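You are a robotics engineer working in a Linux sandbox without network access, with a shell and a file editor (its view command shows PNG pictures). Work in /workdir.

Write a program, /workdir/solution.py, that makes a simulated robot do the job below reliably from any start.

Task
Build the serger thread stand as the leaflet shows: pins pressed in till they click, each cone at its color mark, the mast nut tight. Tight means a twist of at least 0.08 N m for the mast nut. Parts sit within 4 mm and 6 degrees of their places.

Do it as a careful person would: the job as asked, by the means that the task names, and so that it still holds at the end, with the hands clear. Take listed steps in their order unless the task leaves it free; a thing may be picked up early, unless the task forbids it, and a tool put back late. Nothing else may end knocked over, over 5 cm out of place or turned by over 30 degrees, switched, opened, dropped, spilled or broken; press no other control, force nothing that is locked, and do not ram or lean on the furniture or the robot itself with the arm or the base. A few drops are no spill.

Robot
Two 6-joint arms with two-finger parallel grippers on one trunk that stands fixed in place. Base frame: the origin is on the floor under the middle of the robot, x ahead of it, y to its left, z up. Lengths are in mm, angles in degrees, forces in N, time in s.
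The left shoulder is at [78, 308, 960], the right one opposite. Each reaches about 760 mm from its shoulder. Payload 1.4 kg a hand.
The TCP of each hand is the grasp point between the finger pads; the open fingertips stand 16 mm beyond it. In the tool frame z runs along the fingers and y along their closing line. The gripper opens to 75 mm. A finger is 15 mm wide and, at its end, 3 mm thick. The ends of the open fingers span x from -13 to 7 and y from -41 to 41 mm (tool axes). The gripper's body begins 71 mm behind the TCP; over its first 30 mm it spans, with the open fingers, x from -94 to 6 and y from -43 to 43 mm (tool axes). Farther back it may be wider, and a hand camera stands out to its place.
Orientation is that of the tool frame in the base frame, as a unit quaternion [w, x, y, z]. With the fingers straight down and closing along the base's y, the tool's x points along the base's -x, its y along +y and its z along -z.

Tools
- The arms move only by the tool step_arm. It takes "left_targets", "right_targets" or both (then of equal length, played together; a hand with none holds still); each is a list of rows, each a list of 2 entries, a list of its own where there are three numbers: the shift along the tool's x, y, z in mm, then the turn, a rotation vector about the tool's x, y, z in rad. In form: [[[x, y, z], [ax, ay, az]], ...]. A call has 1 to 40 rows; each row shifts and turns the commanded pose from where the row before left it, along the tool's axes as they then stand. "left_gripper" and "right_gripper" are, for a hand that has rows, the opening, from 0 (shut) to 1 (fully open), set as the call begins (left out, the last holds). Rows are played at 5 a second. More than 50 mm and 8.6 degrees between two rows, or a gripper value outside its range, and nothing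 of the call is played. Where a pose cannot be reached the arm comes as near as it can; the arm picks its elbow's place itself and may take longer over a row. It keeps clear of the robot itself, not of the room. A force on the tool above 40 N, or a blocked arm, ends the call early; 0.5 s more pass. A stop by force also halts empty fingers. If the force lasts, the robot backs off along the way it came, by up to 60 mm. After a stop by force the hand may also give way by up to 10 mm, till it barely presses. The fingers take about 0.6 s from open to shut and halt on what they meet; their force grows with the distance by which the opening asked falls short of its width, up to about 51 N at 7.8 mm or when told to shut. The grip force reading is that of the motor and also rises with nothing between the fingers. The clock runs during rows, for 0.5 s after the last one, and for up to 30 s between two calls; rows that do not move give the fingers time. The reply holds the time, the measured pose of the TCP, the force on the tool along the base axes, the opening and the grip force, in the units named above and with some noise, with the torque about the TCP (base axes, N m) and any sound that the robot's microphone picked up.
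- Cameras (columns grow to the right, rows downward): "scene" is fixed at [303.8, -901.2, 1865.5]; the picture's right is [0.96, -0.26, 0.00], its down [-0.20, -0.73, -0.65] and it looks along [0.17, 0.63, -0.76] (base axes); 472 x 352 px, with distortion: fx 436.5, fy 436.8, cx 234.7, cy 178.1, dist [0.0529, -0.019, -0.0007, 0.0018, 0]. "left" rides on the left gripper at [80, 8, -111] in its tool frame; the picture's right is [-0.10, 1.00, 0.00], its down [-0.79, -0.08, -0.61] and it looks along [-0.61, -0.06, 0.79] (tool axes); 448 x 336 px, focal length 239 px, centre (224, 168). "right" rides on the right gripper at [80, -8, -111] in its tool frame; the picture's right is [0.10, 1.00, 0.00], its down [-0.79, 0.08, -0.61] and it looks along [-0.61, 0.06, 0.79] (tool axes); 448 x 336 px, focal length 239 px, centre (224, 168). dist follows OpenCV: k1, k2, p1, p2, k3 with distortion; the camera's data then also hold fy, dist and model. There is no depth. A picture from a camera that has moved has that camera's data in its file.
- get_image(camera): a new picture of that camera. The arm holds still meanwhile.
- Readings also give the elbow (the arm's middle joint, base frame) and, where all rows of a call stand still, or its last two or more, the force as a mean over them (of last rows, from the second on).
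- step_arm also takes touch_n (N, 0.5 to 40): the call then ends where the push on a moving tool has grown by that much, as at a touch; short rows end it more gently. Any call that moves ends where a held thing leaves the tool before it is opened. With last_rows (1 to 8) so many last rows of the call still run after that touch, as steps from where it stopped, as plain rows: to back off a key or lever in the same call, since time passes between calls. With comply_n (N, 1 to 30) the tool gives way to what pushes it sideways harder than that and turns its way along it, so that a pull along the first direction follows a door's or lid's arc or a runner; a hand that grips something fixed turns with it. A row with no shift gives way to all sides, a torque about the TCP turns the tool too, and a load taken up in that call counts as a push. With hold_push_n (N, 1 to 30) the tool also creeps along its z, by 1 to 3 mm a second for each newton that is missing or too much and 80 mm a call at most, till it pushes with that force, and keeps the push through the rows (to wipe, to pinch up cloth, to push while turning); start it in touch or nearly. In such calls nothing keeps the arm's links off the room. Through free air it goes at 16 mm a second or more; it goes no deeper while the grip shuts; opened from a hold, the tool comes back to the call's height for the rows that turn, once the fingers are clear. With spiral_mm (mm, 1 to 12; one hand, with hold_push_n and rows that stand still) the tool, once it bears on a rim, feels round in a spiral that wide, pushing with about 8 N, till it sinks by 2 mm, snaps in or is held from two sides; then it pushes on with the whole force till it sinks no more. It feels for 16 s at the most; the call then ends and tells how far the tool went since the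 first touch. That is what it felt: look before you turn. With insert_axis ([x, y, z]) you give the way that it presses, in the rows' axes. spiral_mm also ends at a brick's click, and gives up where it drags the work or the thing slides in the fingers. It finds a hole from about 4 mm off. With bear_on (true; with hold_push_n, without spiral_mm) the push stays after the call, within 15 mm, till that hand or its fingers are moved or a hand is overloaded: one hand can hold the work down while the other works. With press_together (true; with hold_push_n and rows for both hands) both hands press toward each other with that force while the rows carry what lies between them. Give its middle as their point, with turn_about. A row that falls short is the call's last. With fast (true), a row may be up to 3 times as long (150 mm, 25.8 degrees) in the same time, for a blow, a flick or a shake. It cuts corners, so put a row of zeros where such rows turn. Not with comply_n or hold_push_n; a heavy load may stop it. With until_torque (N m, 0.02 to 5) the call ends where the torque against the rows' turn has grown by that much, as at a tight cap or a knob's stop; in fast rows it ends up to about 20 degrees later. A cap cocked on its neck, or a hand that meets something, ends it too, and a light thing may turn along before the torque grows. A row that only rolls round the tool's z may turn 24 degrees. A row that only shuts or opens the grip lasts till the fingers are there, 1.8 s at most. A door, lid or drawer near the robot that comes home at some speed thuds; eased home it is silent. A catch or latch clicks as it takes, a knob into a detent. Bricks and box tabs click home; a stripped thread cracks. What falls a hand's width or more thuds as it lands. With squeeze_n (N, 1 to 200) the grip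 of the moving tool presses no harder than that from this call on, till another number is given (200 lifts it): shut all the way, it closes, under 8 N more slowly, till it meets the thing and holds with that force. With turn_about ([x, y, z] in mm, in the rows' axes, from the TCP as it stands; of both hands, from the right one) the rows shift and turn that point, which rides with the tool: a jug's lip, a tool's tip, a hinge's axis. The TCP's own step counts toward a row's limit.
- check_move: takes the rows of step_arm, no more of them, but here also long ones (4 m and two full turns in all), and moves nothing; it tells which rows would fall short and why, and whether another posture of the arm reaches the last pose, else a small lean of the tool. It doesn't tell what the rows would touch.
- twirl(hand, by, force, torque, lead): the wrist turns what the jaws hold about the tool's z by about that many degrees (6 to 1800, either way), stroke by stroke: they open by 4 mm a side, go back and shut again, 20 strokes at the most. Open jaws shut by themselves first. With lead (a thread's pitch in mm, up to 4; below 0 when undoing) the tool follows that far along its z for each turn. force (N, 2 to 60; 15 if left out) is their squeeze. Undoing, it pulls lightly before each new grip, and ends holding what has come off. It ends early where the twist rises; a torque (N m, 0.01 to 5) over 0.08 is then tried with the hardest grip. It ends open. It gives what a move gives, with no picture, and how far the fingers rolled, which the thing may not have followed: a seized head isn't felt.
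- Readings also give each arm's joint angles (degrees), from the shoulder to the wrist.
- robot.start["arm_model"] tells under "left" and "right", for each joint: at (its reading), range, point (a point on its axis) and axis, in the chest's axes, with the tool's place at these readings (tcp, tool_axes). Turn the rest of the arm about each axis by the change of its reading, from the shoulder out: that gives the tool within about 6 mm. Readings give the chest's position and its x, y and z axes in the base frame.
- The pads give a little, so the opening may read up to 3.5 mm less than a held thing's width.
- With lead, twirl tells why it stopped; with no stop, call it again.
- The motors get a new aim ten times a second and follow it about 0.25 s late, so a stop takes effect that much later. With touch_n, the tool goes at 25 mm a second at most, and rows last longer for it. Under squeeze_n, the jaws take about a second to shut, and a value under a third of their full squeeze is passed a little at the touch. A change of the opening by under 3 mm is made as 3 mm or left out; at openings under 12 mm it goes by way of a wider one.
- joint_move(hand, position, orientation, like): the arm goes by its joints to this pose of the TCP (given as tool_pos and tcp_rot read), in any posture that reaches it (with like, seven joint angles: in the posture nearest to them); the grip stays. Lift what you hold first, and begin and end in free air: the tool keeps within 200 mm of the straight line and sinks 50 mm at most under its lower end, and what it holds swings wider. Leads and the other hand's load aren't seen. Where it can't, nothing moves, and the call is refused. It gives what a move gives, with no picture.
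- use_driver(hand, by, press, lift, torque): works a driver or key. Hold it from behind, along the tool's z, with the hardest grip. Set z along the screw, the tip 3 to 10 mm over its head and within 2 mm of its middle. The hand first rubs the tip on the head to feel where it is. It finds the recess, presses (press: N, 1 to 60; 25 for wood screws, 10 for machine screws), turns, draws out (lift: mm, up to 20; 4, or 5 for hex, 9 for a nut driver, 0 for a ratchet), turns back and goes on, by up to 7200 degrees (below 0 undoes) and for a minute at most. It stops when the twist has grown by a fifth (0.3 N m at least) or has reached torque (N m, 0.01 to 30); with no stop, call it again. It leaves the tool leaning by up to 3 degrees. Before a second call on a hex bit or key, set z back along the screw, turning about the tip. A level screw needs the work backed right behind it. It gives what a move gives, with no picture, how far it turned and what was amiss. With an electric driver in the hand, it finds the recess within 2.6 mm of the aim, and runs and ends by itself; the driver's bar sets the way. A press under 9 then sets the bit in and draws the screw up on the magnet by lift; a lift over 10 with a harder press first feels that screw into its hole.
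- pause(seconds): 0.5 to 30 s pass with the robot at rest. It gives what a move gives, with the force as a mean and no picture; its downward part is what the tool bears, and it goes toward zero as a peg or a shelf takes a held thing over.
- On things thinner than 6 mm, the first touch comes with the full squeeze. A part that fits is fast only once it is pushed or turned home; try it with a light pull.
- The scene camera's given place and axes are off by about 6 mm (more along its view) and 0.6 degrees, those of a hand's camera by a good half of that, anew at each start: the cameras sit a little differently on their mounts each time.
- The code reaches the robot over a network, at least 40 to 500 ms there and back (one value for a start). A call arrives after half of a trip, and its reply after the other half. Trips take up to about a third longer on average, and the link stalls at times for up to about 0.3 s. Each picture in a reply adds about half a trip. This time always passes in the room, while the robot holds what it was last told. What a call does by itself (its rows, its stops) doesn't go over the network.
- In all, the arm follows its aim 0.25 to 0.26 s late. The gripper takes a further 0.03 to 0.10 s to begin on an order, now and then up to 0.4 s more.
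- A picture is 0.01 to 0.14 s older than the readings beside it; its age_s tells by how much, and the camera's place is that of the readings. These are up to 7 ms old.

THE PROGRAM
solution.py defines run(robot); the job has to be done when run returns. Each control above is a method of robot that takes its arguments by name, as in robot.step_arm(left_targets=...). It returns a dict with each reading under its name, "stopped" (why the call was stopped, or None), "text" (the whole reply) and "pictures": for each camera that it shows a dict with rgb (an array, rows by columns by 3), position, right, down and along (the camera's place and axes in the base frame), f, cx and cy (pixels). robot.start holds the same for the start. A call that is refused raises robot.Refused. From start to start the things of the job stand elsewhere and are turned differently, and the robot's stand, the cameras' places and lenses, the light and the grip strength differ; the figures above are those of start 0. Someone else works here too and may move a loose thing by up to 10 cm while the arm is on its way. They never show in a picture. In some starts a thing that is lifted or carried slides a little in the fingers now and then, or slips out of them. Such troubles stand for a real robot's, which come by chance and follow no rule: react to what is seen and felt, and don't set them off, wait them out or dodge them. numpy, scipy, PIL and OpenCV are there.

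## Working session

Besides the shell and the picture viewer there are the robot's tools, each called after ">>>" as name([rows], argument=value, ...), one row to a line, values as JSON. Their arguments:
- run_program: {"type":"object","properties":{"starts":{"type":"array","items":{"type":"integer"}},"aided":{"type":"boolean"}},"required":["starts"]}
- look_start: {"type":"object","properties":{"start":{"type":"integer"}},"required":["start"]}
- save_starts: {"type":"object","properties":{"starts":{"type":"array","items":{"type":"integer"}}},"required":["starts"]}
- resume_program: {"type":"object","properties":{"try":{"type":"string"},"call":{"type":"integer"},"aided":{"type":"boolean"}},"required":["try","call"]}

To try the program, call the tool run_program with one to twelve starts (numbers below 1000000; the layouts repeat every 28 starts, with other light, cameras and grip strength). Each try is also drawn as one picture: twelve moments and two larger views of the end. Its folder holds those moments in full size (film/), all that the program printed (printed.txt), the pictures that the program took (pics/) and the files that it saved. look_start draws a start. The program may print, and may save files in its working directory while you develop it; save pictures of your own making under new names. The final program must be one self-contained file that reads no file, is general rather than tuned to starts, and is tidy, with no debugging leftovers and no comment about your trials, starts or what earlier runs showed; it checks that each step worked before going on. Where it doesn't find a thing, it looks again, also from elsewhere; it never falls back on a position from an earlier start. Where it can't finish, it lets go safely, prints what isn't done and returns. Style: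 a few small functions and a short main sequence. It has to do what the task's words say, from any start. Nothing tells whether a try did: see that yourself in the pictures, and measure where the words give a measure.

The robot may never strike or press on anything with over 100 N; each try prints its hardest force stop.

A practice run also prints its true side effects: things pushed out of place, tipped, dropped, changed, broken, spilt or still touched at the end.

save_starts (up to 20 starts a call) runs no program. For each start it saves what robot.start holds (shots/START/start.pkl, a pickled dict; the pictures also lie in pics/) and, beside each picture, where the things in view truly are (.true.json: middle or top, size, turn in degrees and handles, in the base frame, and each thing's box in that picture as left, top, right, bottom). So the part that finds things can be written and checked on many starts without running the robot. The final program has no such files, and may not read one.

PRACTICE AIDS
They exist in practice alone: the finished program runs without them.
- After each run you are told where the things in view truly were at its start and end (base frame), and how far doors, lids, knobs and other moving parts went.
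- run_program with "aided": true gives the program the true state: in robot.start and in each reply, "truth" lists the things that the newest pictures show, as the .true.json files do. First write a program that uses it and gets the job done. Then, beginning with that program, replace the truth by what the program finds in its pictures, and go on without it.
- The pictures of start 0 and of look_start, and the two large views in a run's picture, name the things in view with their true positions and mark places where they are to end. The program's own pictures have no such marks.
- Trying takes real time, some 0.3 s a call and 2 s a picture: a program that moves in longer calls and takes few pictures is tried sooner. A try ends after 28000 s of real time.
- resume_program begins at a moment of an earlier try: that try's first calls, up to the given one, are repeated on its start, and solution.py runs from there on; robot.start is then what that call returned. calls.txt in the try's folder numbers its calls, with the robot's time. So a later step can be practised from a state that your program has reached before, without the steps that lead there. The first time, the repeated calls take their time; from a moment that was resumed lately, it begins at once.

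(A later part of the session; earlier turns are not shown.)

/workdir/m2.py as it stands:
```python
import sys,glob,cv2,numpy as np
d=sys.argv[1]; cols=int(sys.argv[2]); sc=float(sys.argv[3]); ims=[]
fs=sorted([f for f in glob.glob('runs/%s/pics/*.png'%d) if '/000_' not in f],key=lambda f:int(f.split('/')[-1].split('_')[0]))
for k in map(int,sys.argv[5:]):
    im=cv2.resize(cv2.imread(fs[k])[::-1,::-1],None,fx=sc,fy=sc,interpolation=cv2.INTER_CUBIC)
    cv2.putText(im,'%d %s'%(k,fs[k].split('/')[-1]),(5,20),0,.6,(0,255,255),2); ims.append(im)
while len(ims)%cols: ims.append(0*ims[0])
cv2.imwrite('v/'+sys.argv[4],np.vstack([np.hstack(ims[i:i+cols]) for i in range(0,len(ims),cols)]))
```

View /workdir/v/end045_0.png

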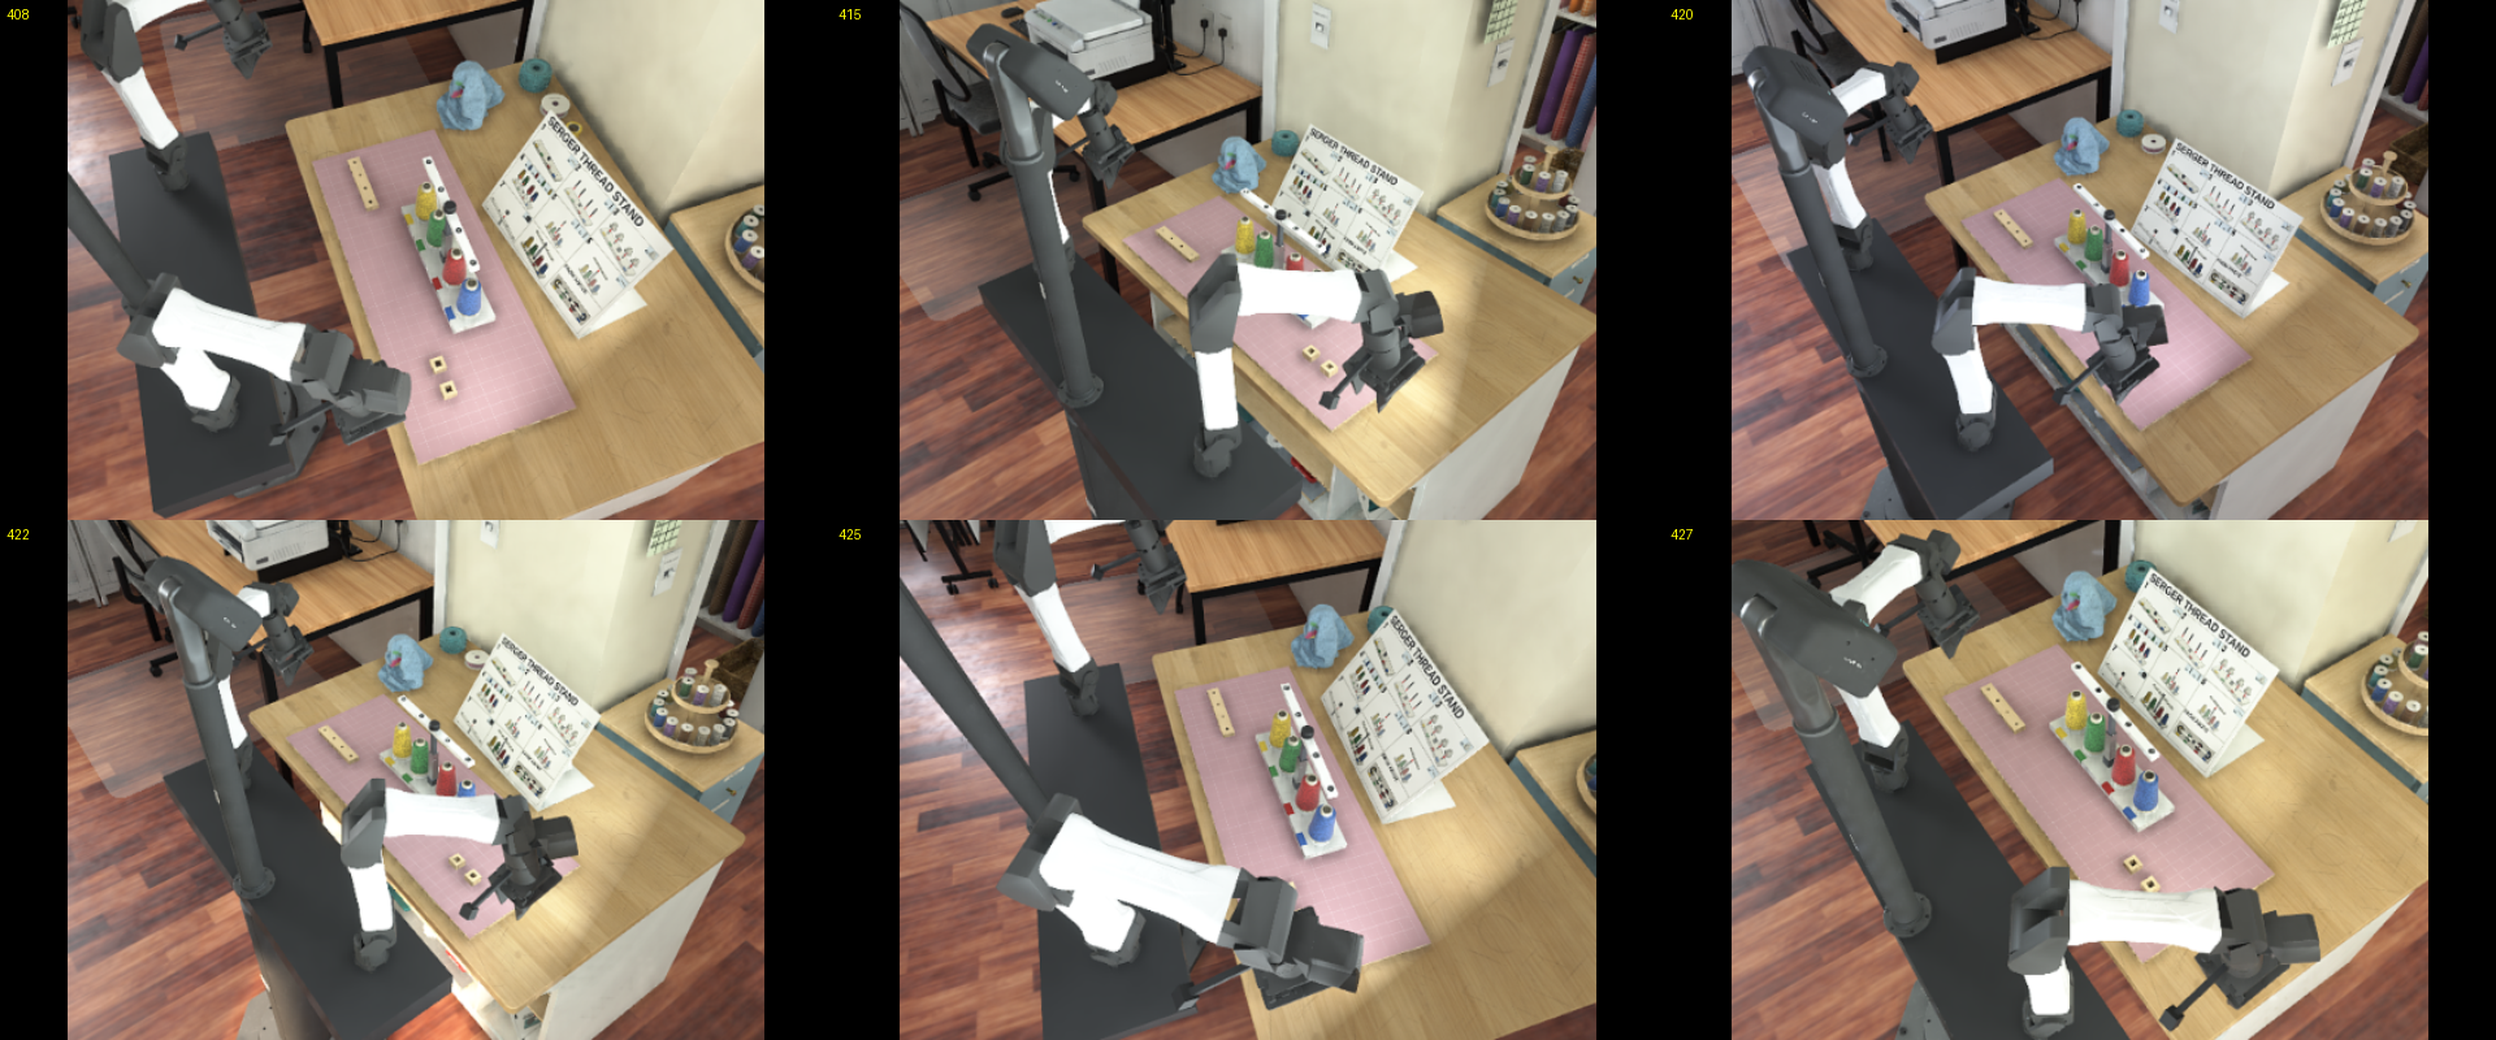

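View /workdir/v/end045_1.png

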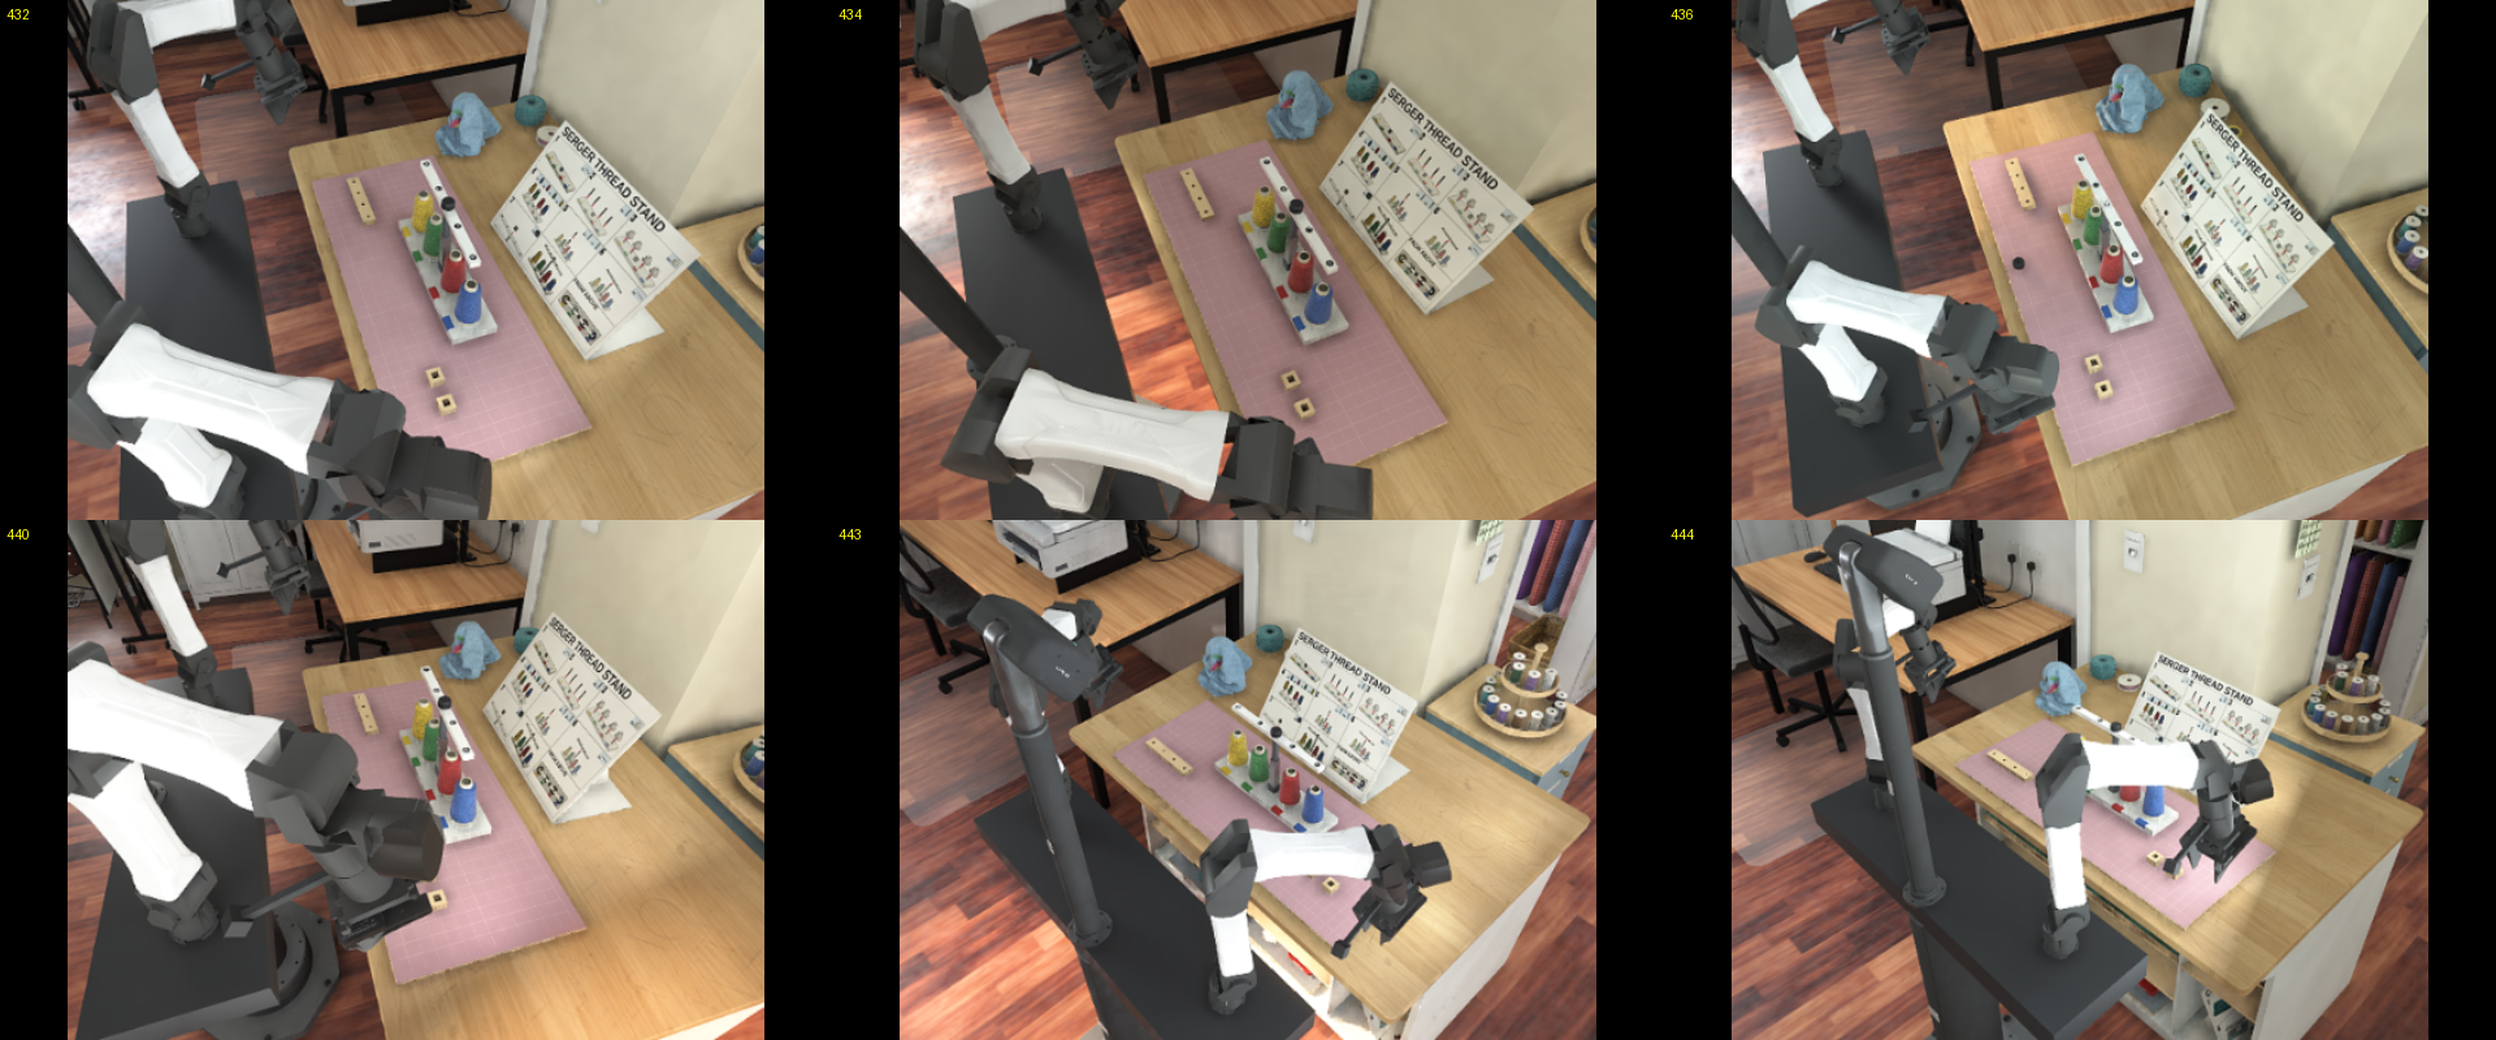

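```bash
cd /workdir; python3 - <<'E'
import glob
fs=sorted([f for f in glob.glob('runs/045_start436/pics/*.png') if '/000_' not in f],key=lambda f:int(f.split('/')[-1].split('_')[0]))
print(len(fs))
print([(i,f.split('/')[-1][:-4]) for i,f in enumerate(fs)][200::6])
E
sed -n '1200,1210p;1400,1410p' runs/045_start436/calls.txt | cut -c1-220
```

```text
324
[(200, '1407_left'), (206, '1473_right'), (212, '1518_right'), (218, '1597_right'), (224, '1667_right'), (230, '1696_right'), (236, '1775_right'), (242, '1855_right'), (248, '1892_right'), (254, '1946_left'), (260, '2026_left'), (266, '2091_right'), (272, '2140_right'), (278, '2222_right'), (284, '2298_right'), (290, '2329_right'), (296, '2408_right'), (302, '2487_right'), (308, '2526_right'), (314, '2580_left'), (320, '2654_left')]
1200 1980.4 s step_arm
1201 1981.9 s step_arm
1202 1983.8 s step_arm
1203 1985.0 s pause
1204 1985.1 s get_image
1205 1985.9 s check_move
1206 1992.0 s step_arm
1207 1993.2 s pause
1208 1993.3 s get_image
1209 1994.8 s step_arm
1210 1996.5 s step_arm
1400 2336.0 s get_image
1401 2338.0 s step_arm
1402 2339.0 s step_arm
1403 2340.1 s step_arm
1404 2341.3 s pause
1405 2341.4 s get_image
1406 2342.9 s step_arm
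1407 2344.0 s step_arm
1408 2345.1 s step_arm
1409 2346.2 s pause
1410 2346.4 s get_image
```

```bash
cd /workdir; python3 m2.py 045_start436 4 1.2 a.png 176 180 184 188 192 196 200 206 212 254 260 314; python3 - <<'E'
import glob,cv2,numpy as np
rows=[]
for s in (415,444):
    fs=sorted([f for f in glob.glob(f'runs/045_start{s}/pics/*.png') if '/000_' not in f],key=lambda f:int(f.split('/')[-1].split('_')[0]))
    r=[]
    for f in fs[-4:]:
        im=np.ascontiguousarray(cv2.imread(f)[::-1,::-1]); im=cv2.resize(im,(538,403))
        cv2.putText(im,f'{s} '+f.split('/')[-1],(5,20),0,.6,(0,255,255),2); r.append(im)
    rows.append(np.hstack(r))
cv2.imwrite('v/b.png',np.vstack(rows))
E
```

```text
(no output)
```

View /workdir/v/a.png

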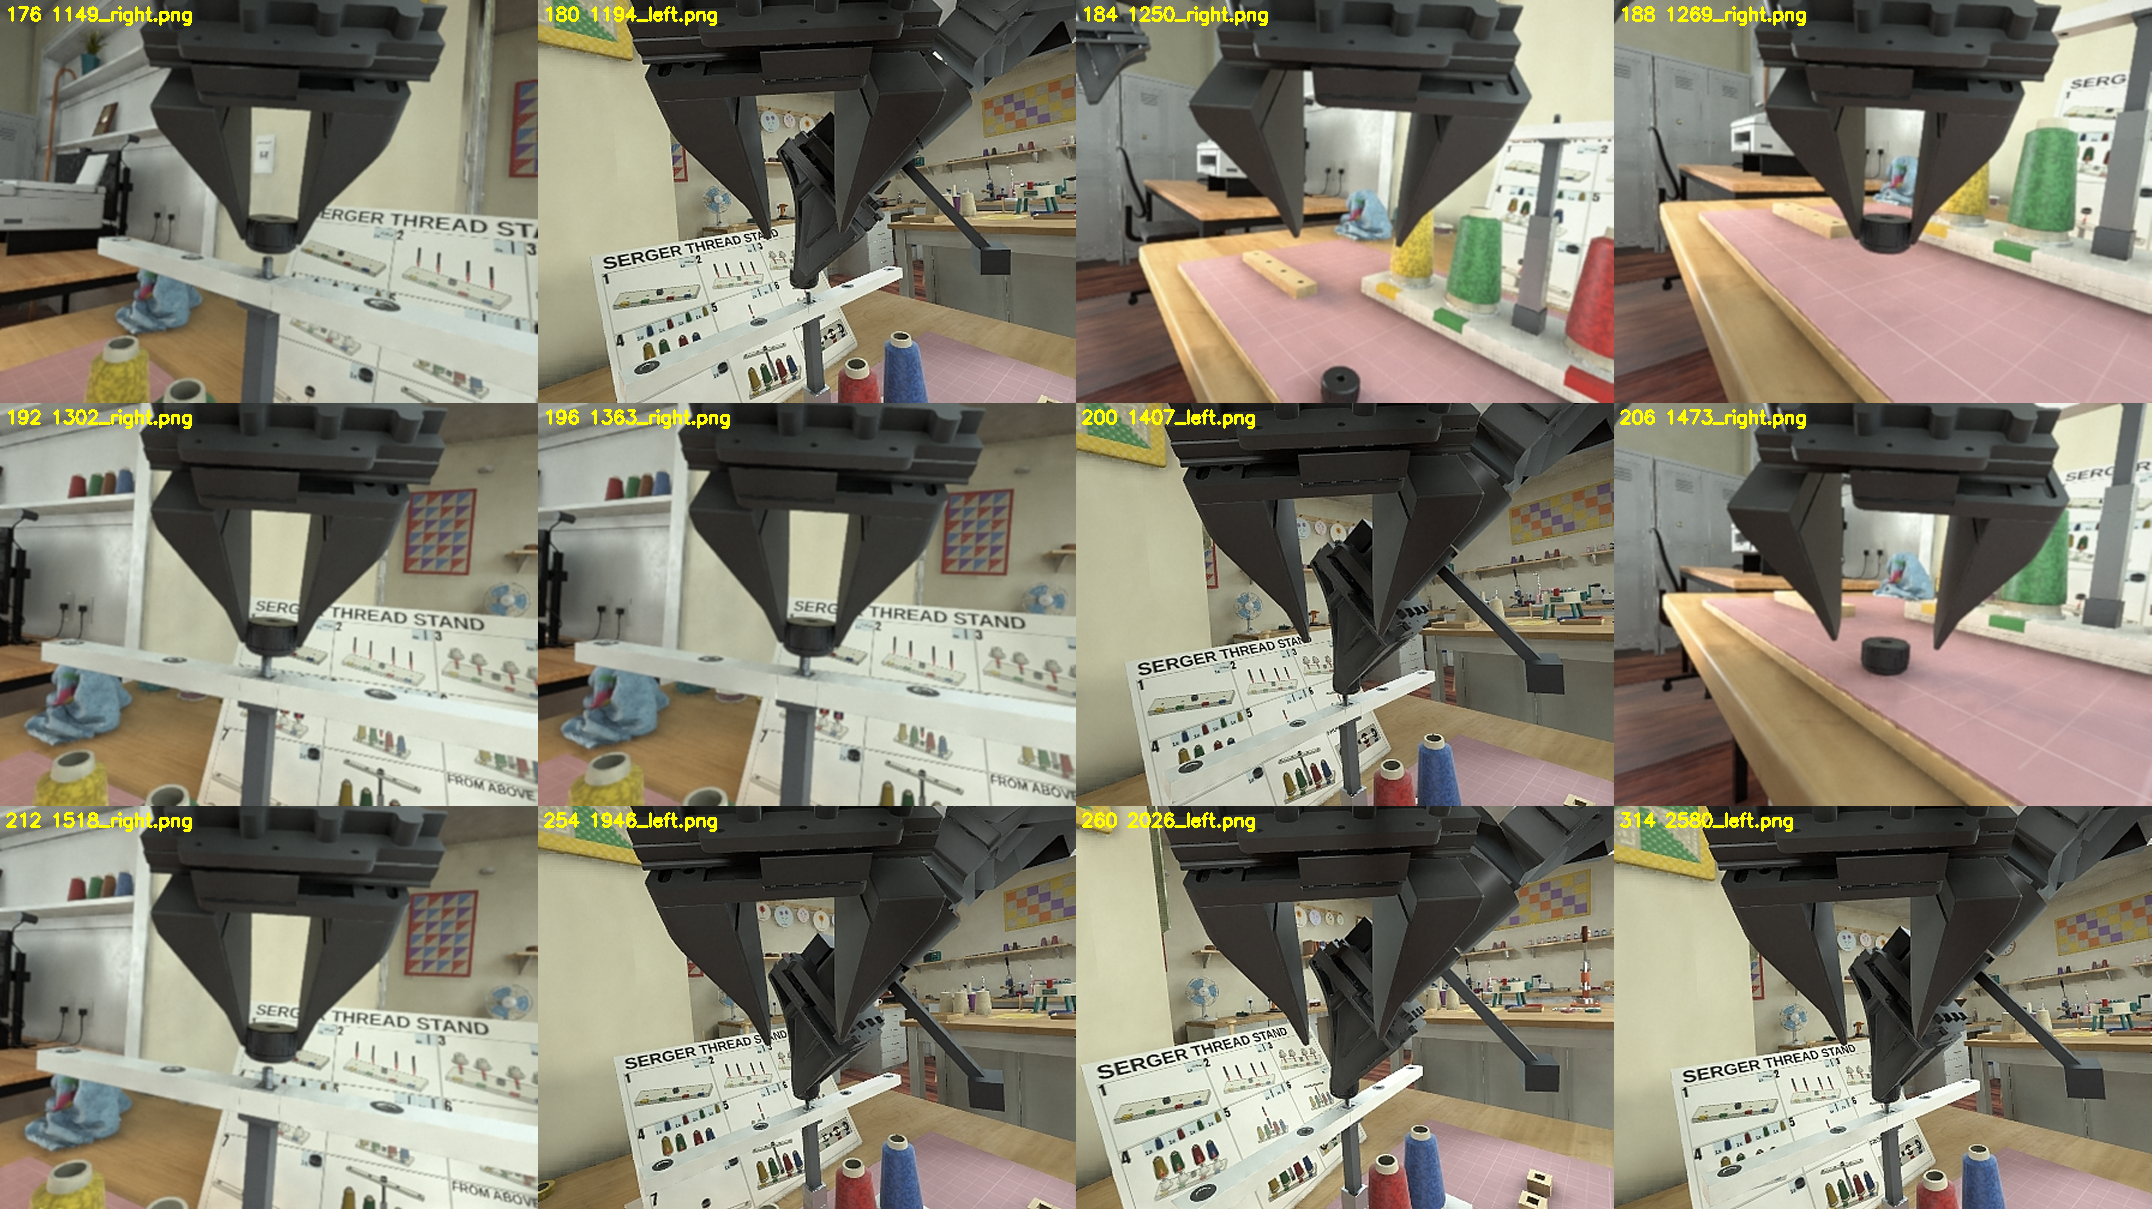

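View /workdir/v/b.png

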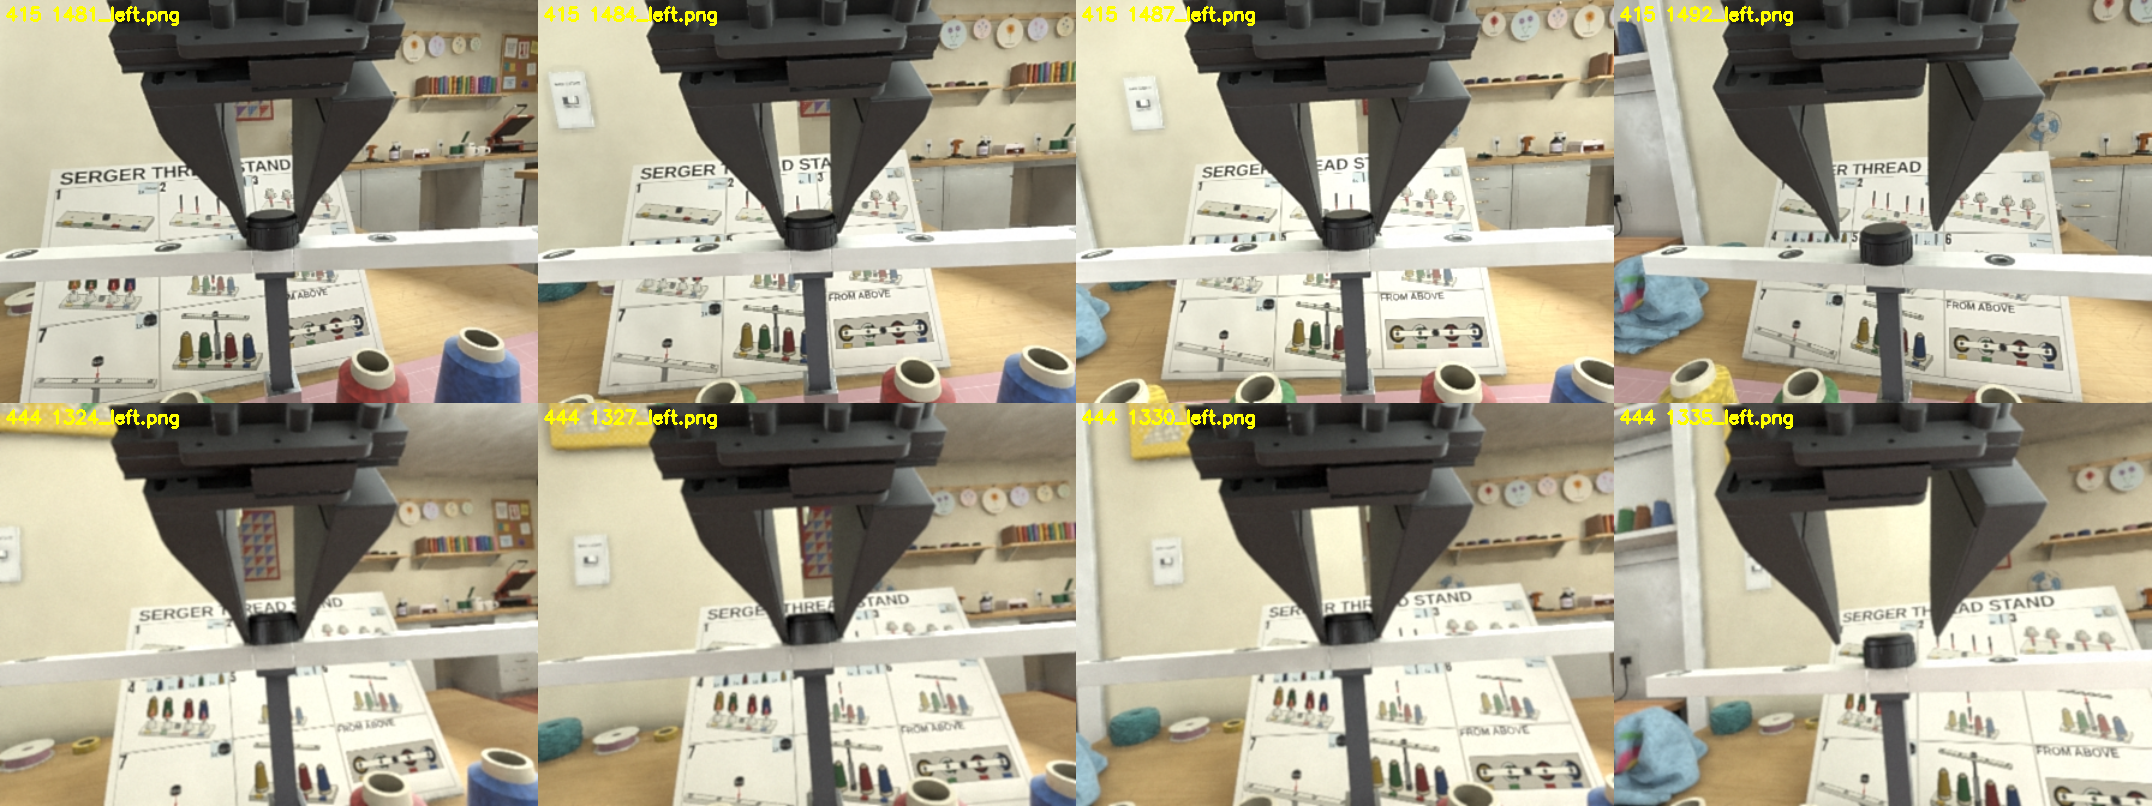

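```bash
cd /workdir; python3 m2.py 045_start436 5 0.95 a.png 136 138 140 142 143 144 145 146 147 148 149 150 151 152 153 154 155 156 158 160; python3 m2.py 045_start436 4 1.2 b.png 0 1 2 3 4 5 6 7 8 9 10 11; grep -n -i "nut" solution.py
```

```text
1:"""Builds the serger thread stand with two arms: pins, holders, cones, mast, extension, guide bar and nut.
235:    'nut': [lathe((13, 0), (13.2, 13.8), (11.5, 15.8)), bore(3.3, 0)],
248:PAINT = {'mat': 'pink', 'base': 'white', 'holder': 'white', 'bar': 'white', 'nut': 'dark', 'pin': 'dark',
793:    'nut': (15, [(shift(z=10), 27, 0)]),
936:        'nut': Fit(4, 2, 2, 3, 8)}
1103:                self.inspect(k % 6 == (0 if self.part.kind in ('bar', 'nut') else 3))
1172:    A nut that may be tilted is first set down flat: its tilt can hardly be seen."""
1178:    merit = how.score * (part.kind != 'nut' or lies_level(part, part.pose))
1190:    """Whether a part is at its goal. A nut that is anywhere near it can only be on the stud."""
1192:    mm, degrees = (8, 25) if part.kind == 'nut' else (3.5, 6)
1223:def plan_strokes(nut, seat):
1224:    """The grasp that turns the nut farthest in one go, at the start of its stroke, and the stroke's angle."""
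1225:    tools, widths, _ = grasps('nut')
1227:    for arm, scores in zip(nut.world.arms, ratings(nut, seat, 12)):
1232:            options.append((worst.max() * steps ** .7, Grasp(arm, tools[spin, k], widths[k]), steps * GRIPS['nut'][0]))
1235:        raise Trouble('cannot reach the nut to turn it')
1240:    """The moves that screw the nut down on the bar."""
1242:    def __init__(self, nut, bar):
1243:        self.nut, self.bar, self.turned = nut, bar, 0
1245:        (self.arm, self.grasp, self.arm.span), self.angle = plan_strokes(nut, self.seat)
1246:        self.idle = [[.06] for _ in range(1 + self.angle // 36)]  # the free nut's twists, for each piece of a stroke
1250:        self.height = np.clip(self.nut.pose[2, 3] - self.seat[2, 3], 0, 7)
1256:        plumb(self.nut, np.clip(self.nut.pose[2, 3], LEVELS['bar'] + 12, LEVELS['bar'] + 20), 1)
1257:        look(self.arm, *swayed(self.arm.world), self.nut)
1278:            self.nut.known = False
1279:            raise Trouble('missed the nut')
1282:        """Turns the nut in short pieces, since a tight one soon rolls out of the fingers. Once the nut is low, returns
1283:        how far the twist has risen over that of the free nut."""
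1310:def tighten(nut, bar):
1311:    """Screws the nut down until its twist has risen in several strokes in a row, and sets the bar straight again."""
1312:    screwing, tight, squeeze = Screwing(nut, bar), 0, 27
1327:            print('The nut stands %.1f mm over the bar and holds a twist of %.2f N m.' % (screwing.height, rise))
1329:    raise Trouble('the nut does not get tight')
1532:    part.known = score > (.72 if part.kind == 'nut' else .6)
1536:def bore_shows(nut, shot):
1537:    """Above 0 if a picture shows the nut's bore on the face where the map has it, below 0 if on the other one."""
1538:    T = inv(shot.pose) @ nut.pose
1540:    z = nut.high[2] * (eye[2] > 0)
1593:    """Finds a part that is not on the map. The nut is then seen from close by, to tell which way up it is."""
1598:        if locate(part, shots, place[:3, 3], (last, *hints)) and part.kind == 'nut':
1619:    for kind, colour in [('cone', c) for c in THREADS] + [('bar', 'white')] + [('holder', 'white')] * 4 + [('nut', 'dark')]:
1672:    nut = next(p for p in world.parts if p.kind == 'nut')
1673:    install(world, 'nut', bar, shift(z=18))
1674:    nut.done = False
1675:    tighten(nut, bar)
1676:    nut.done = True
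```

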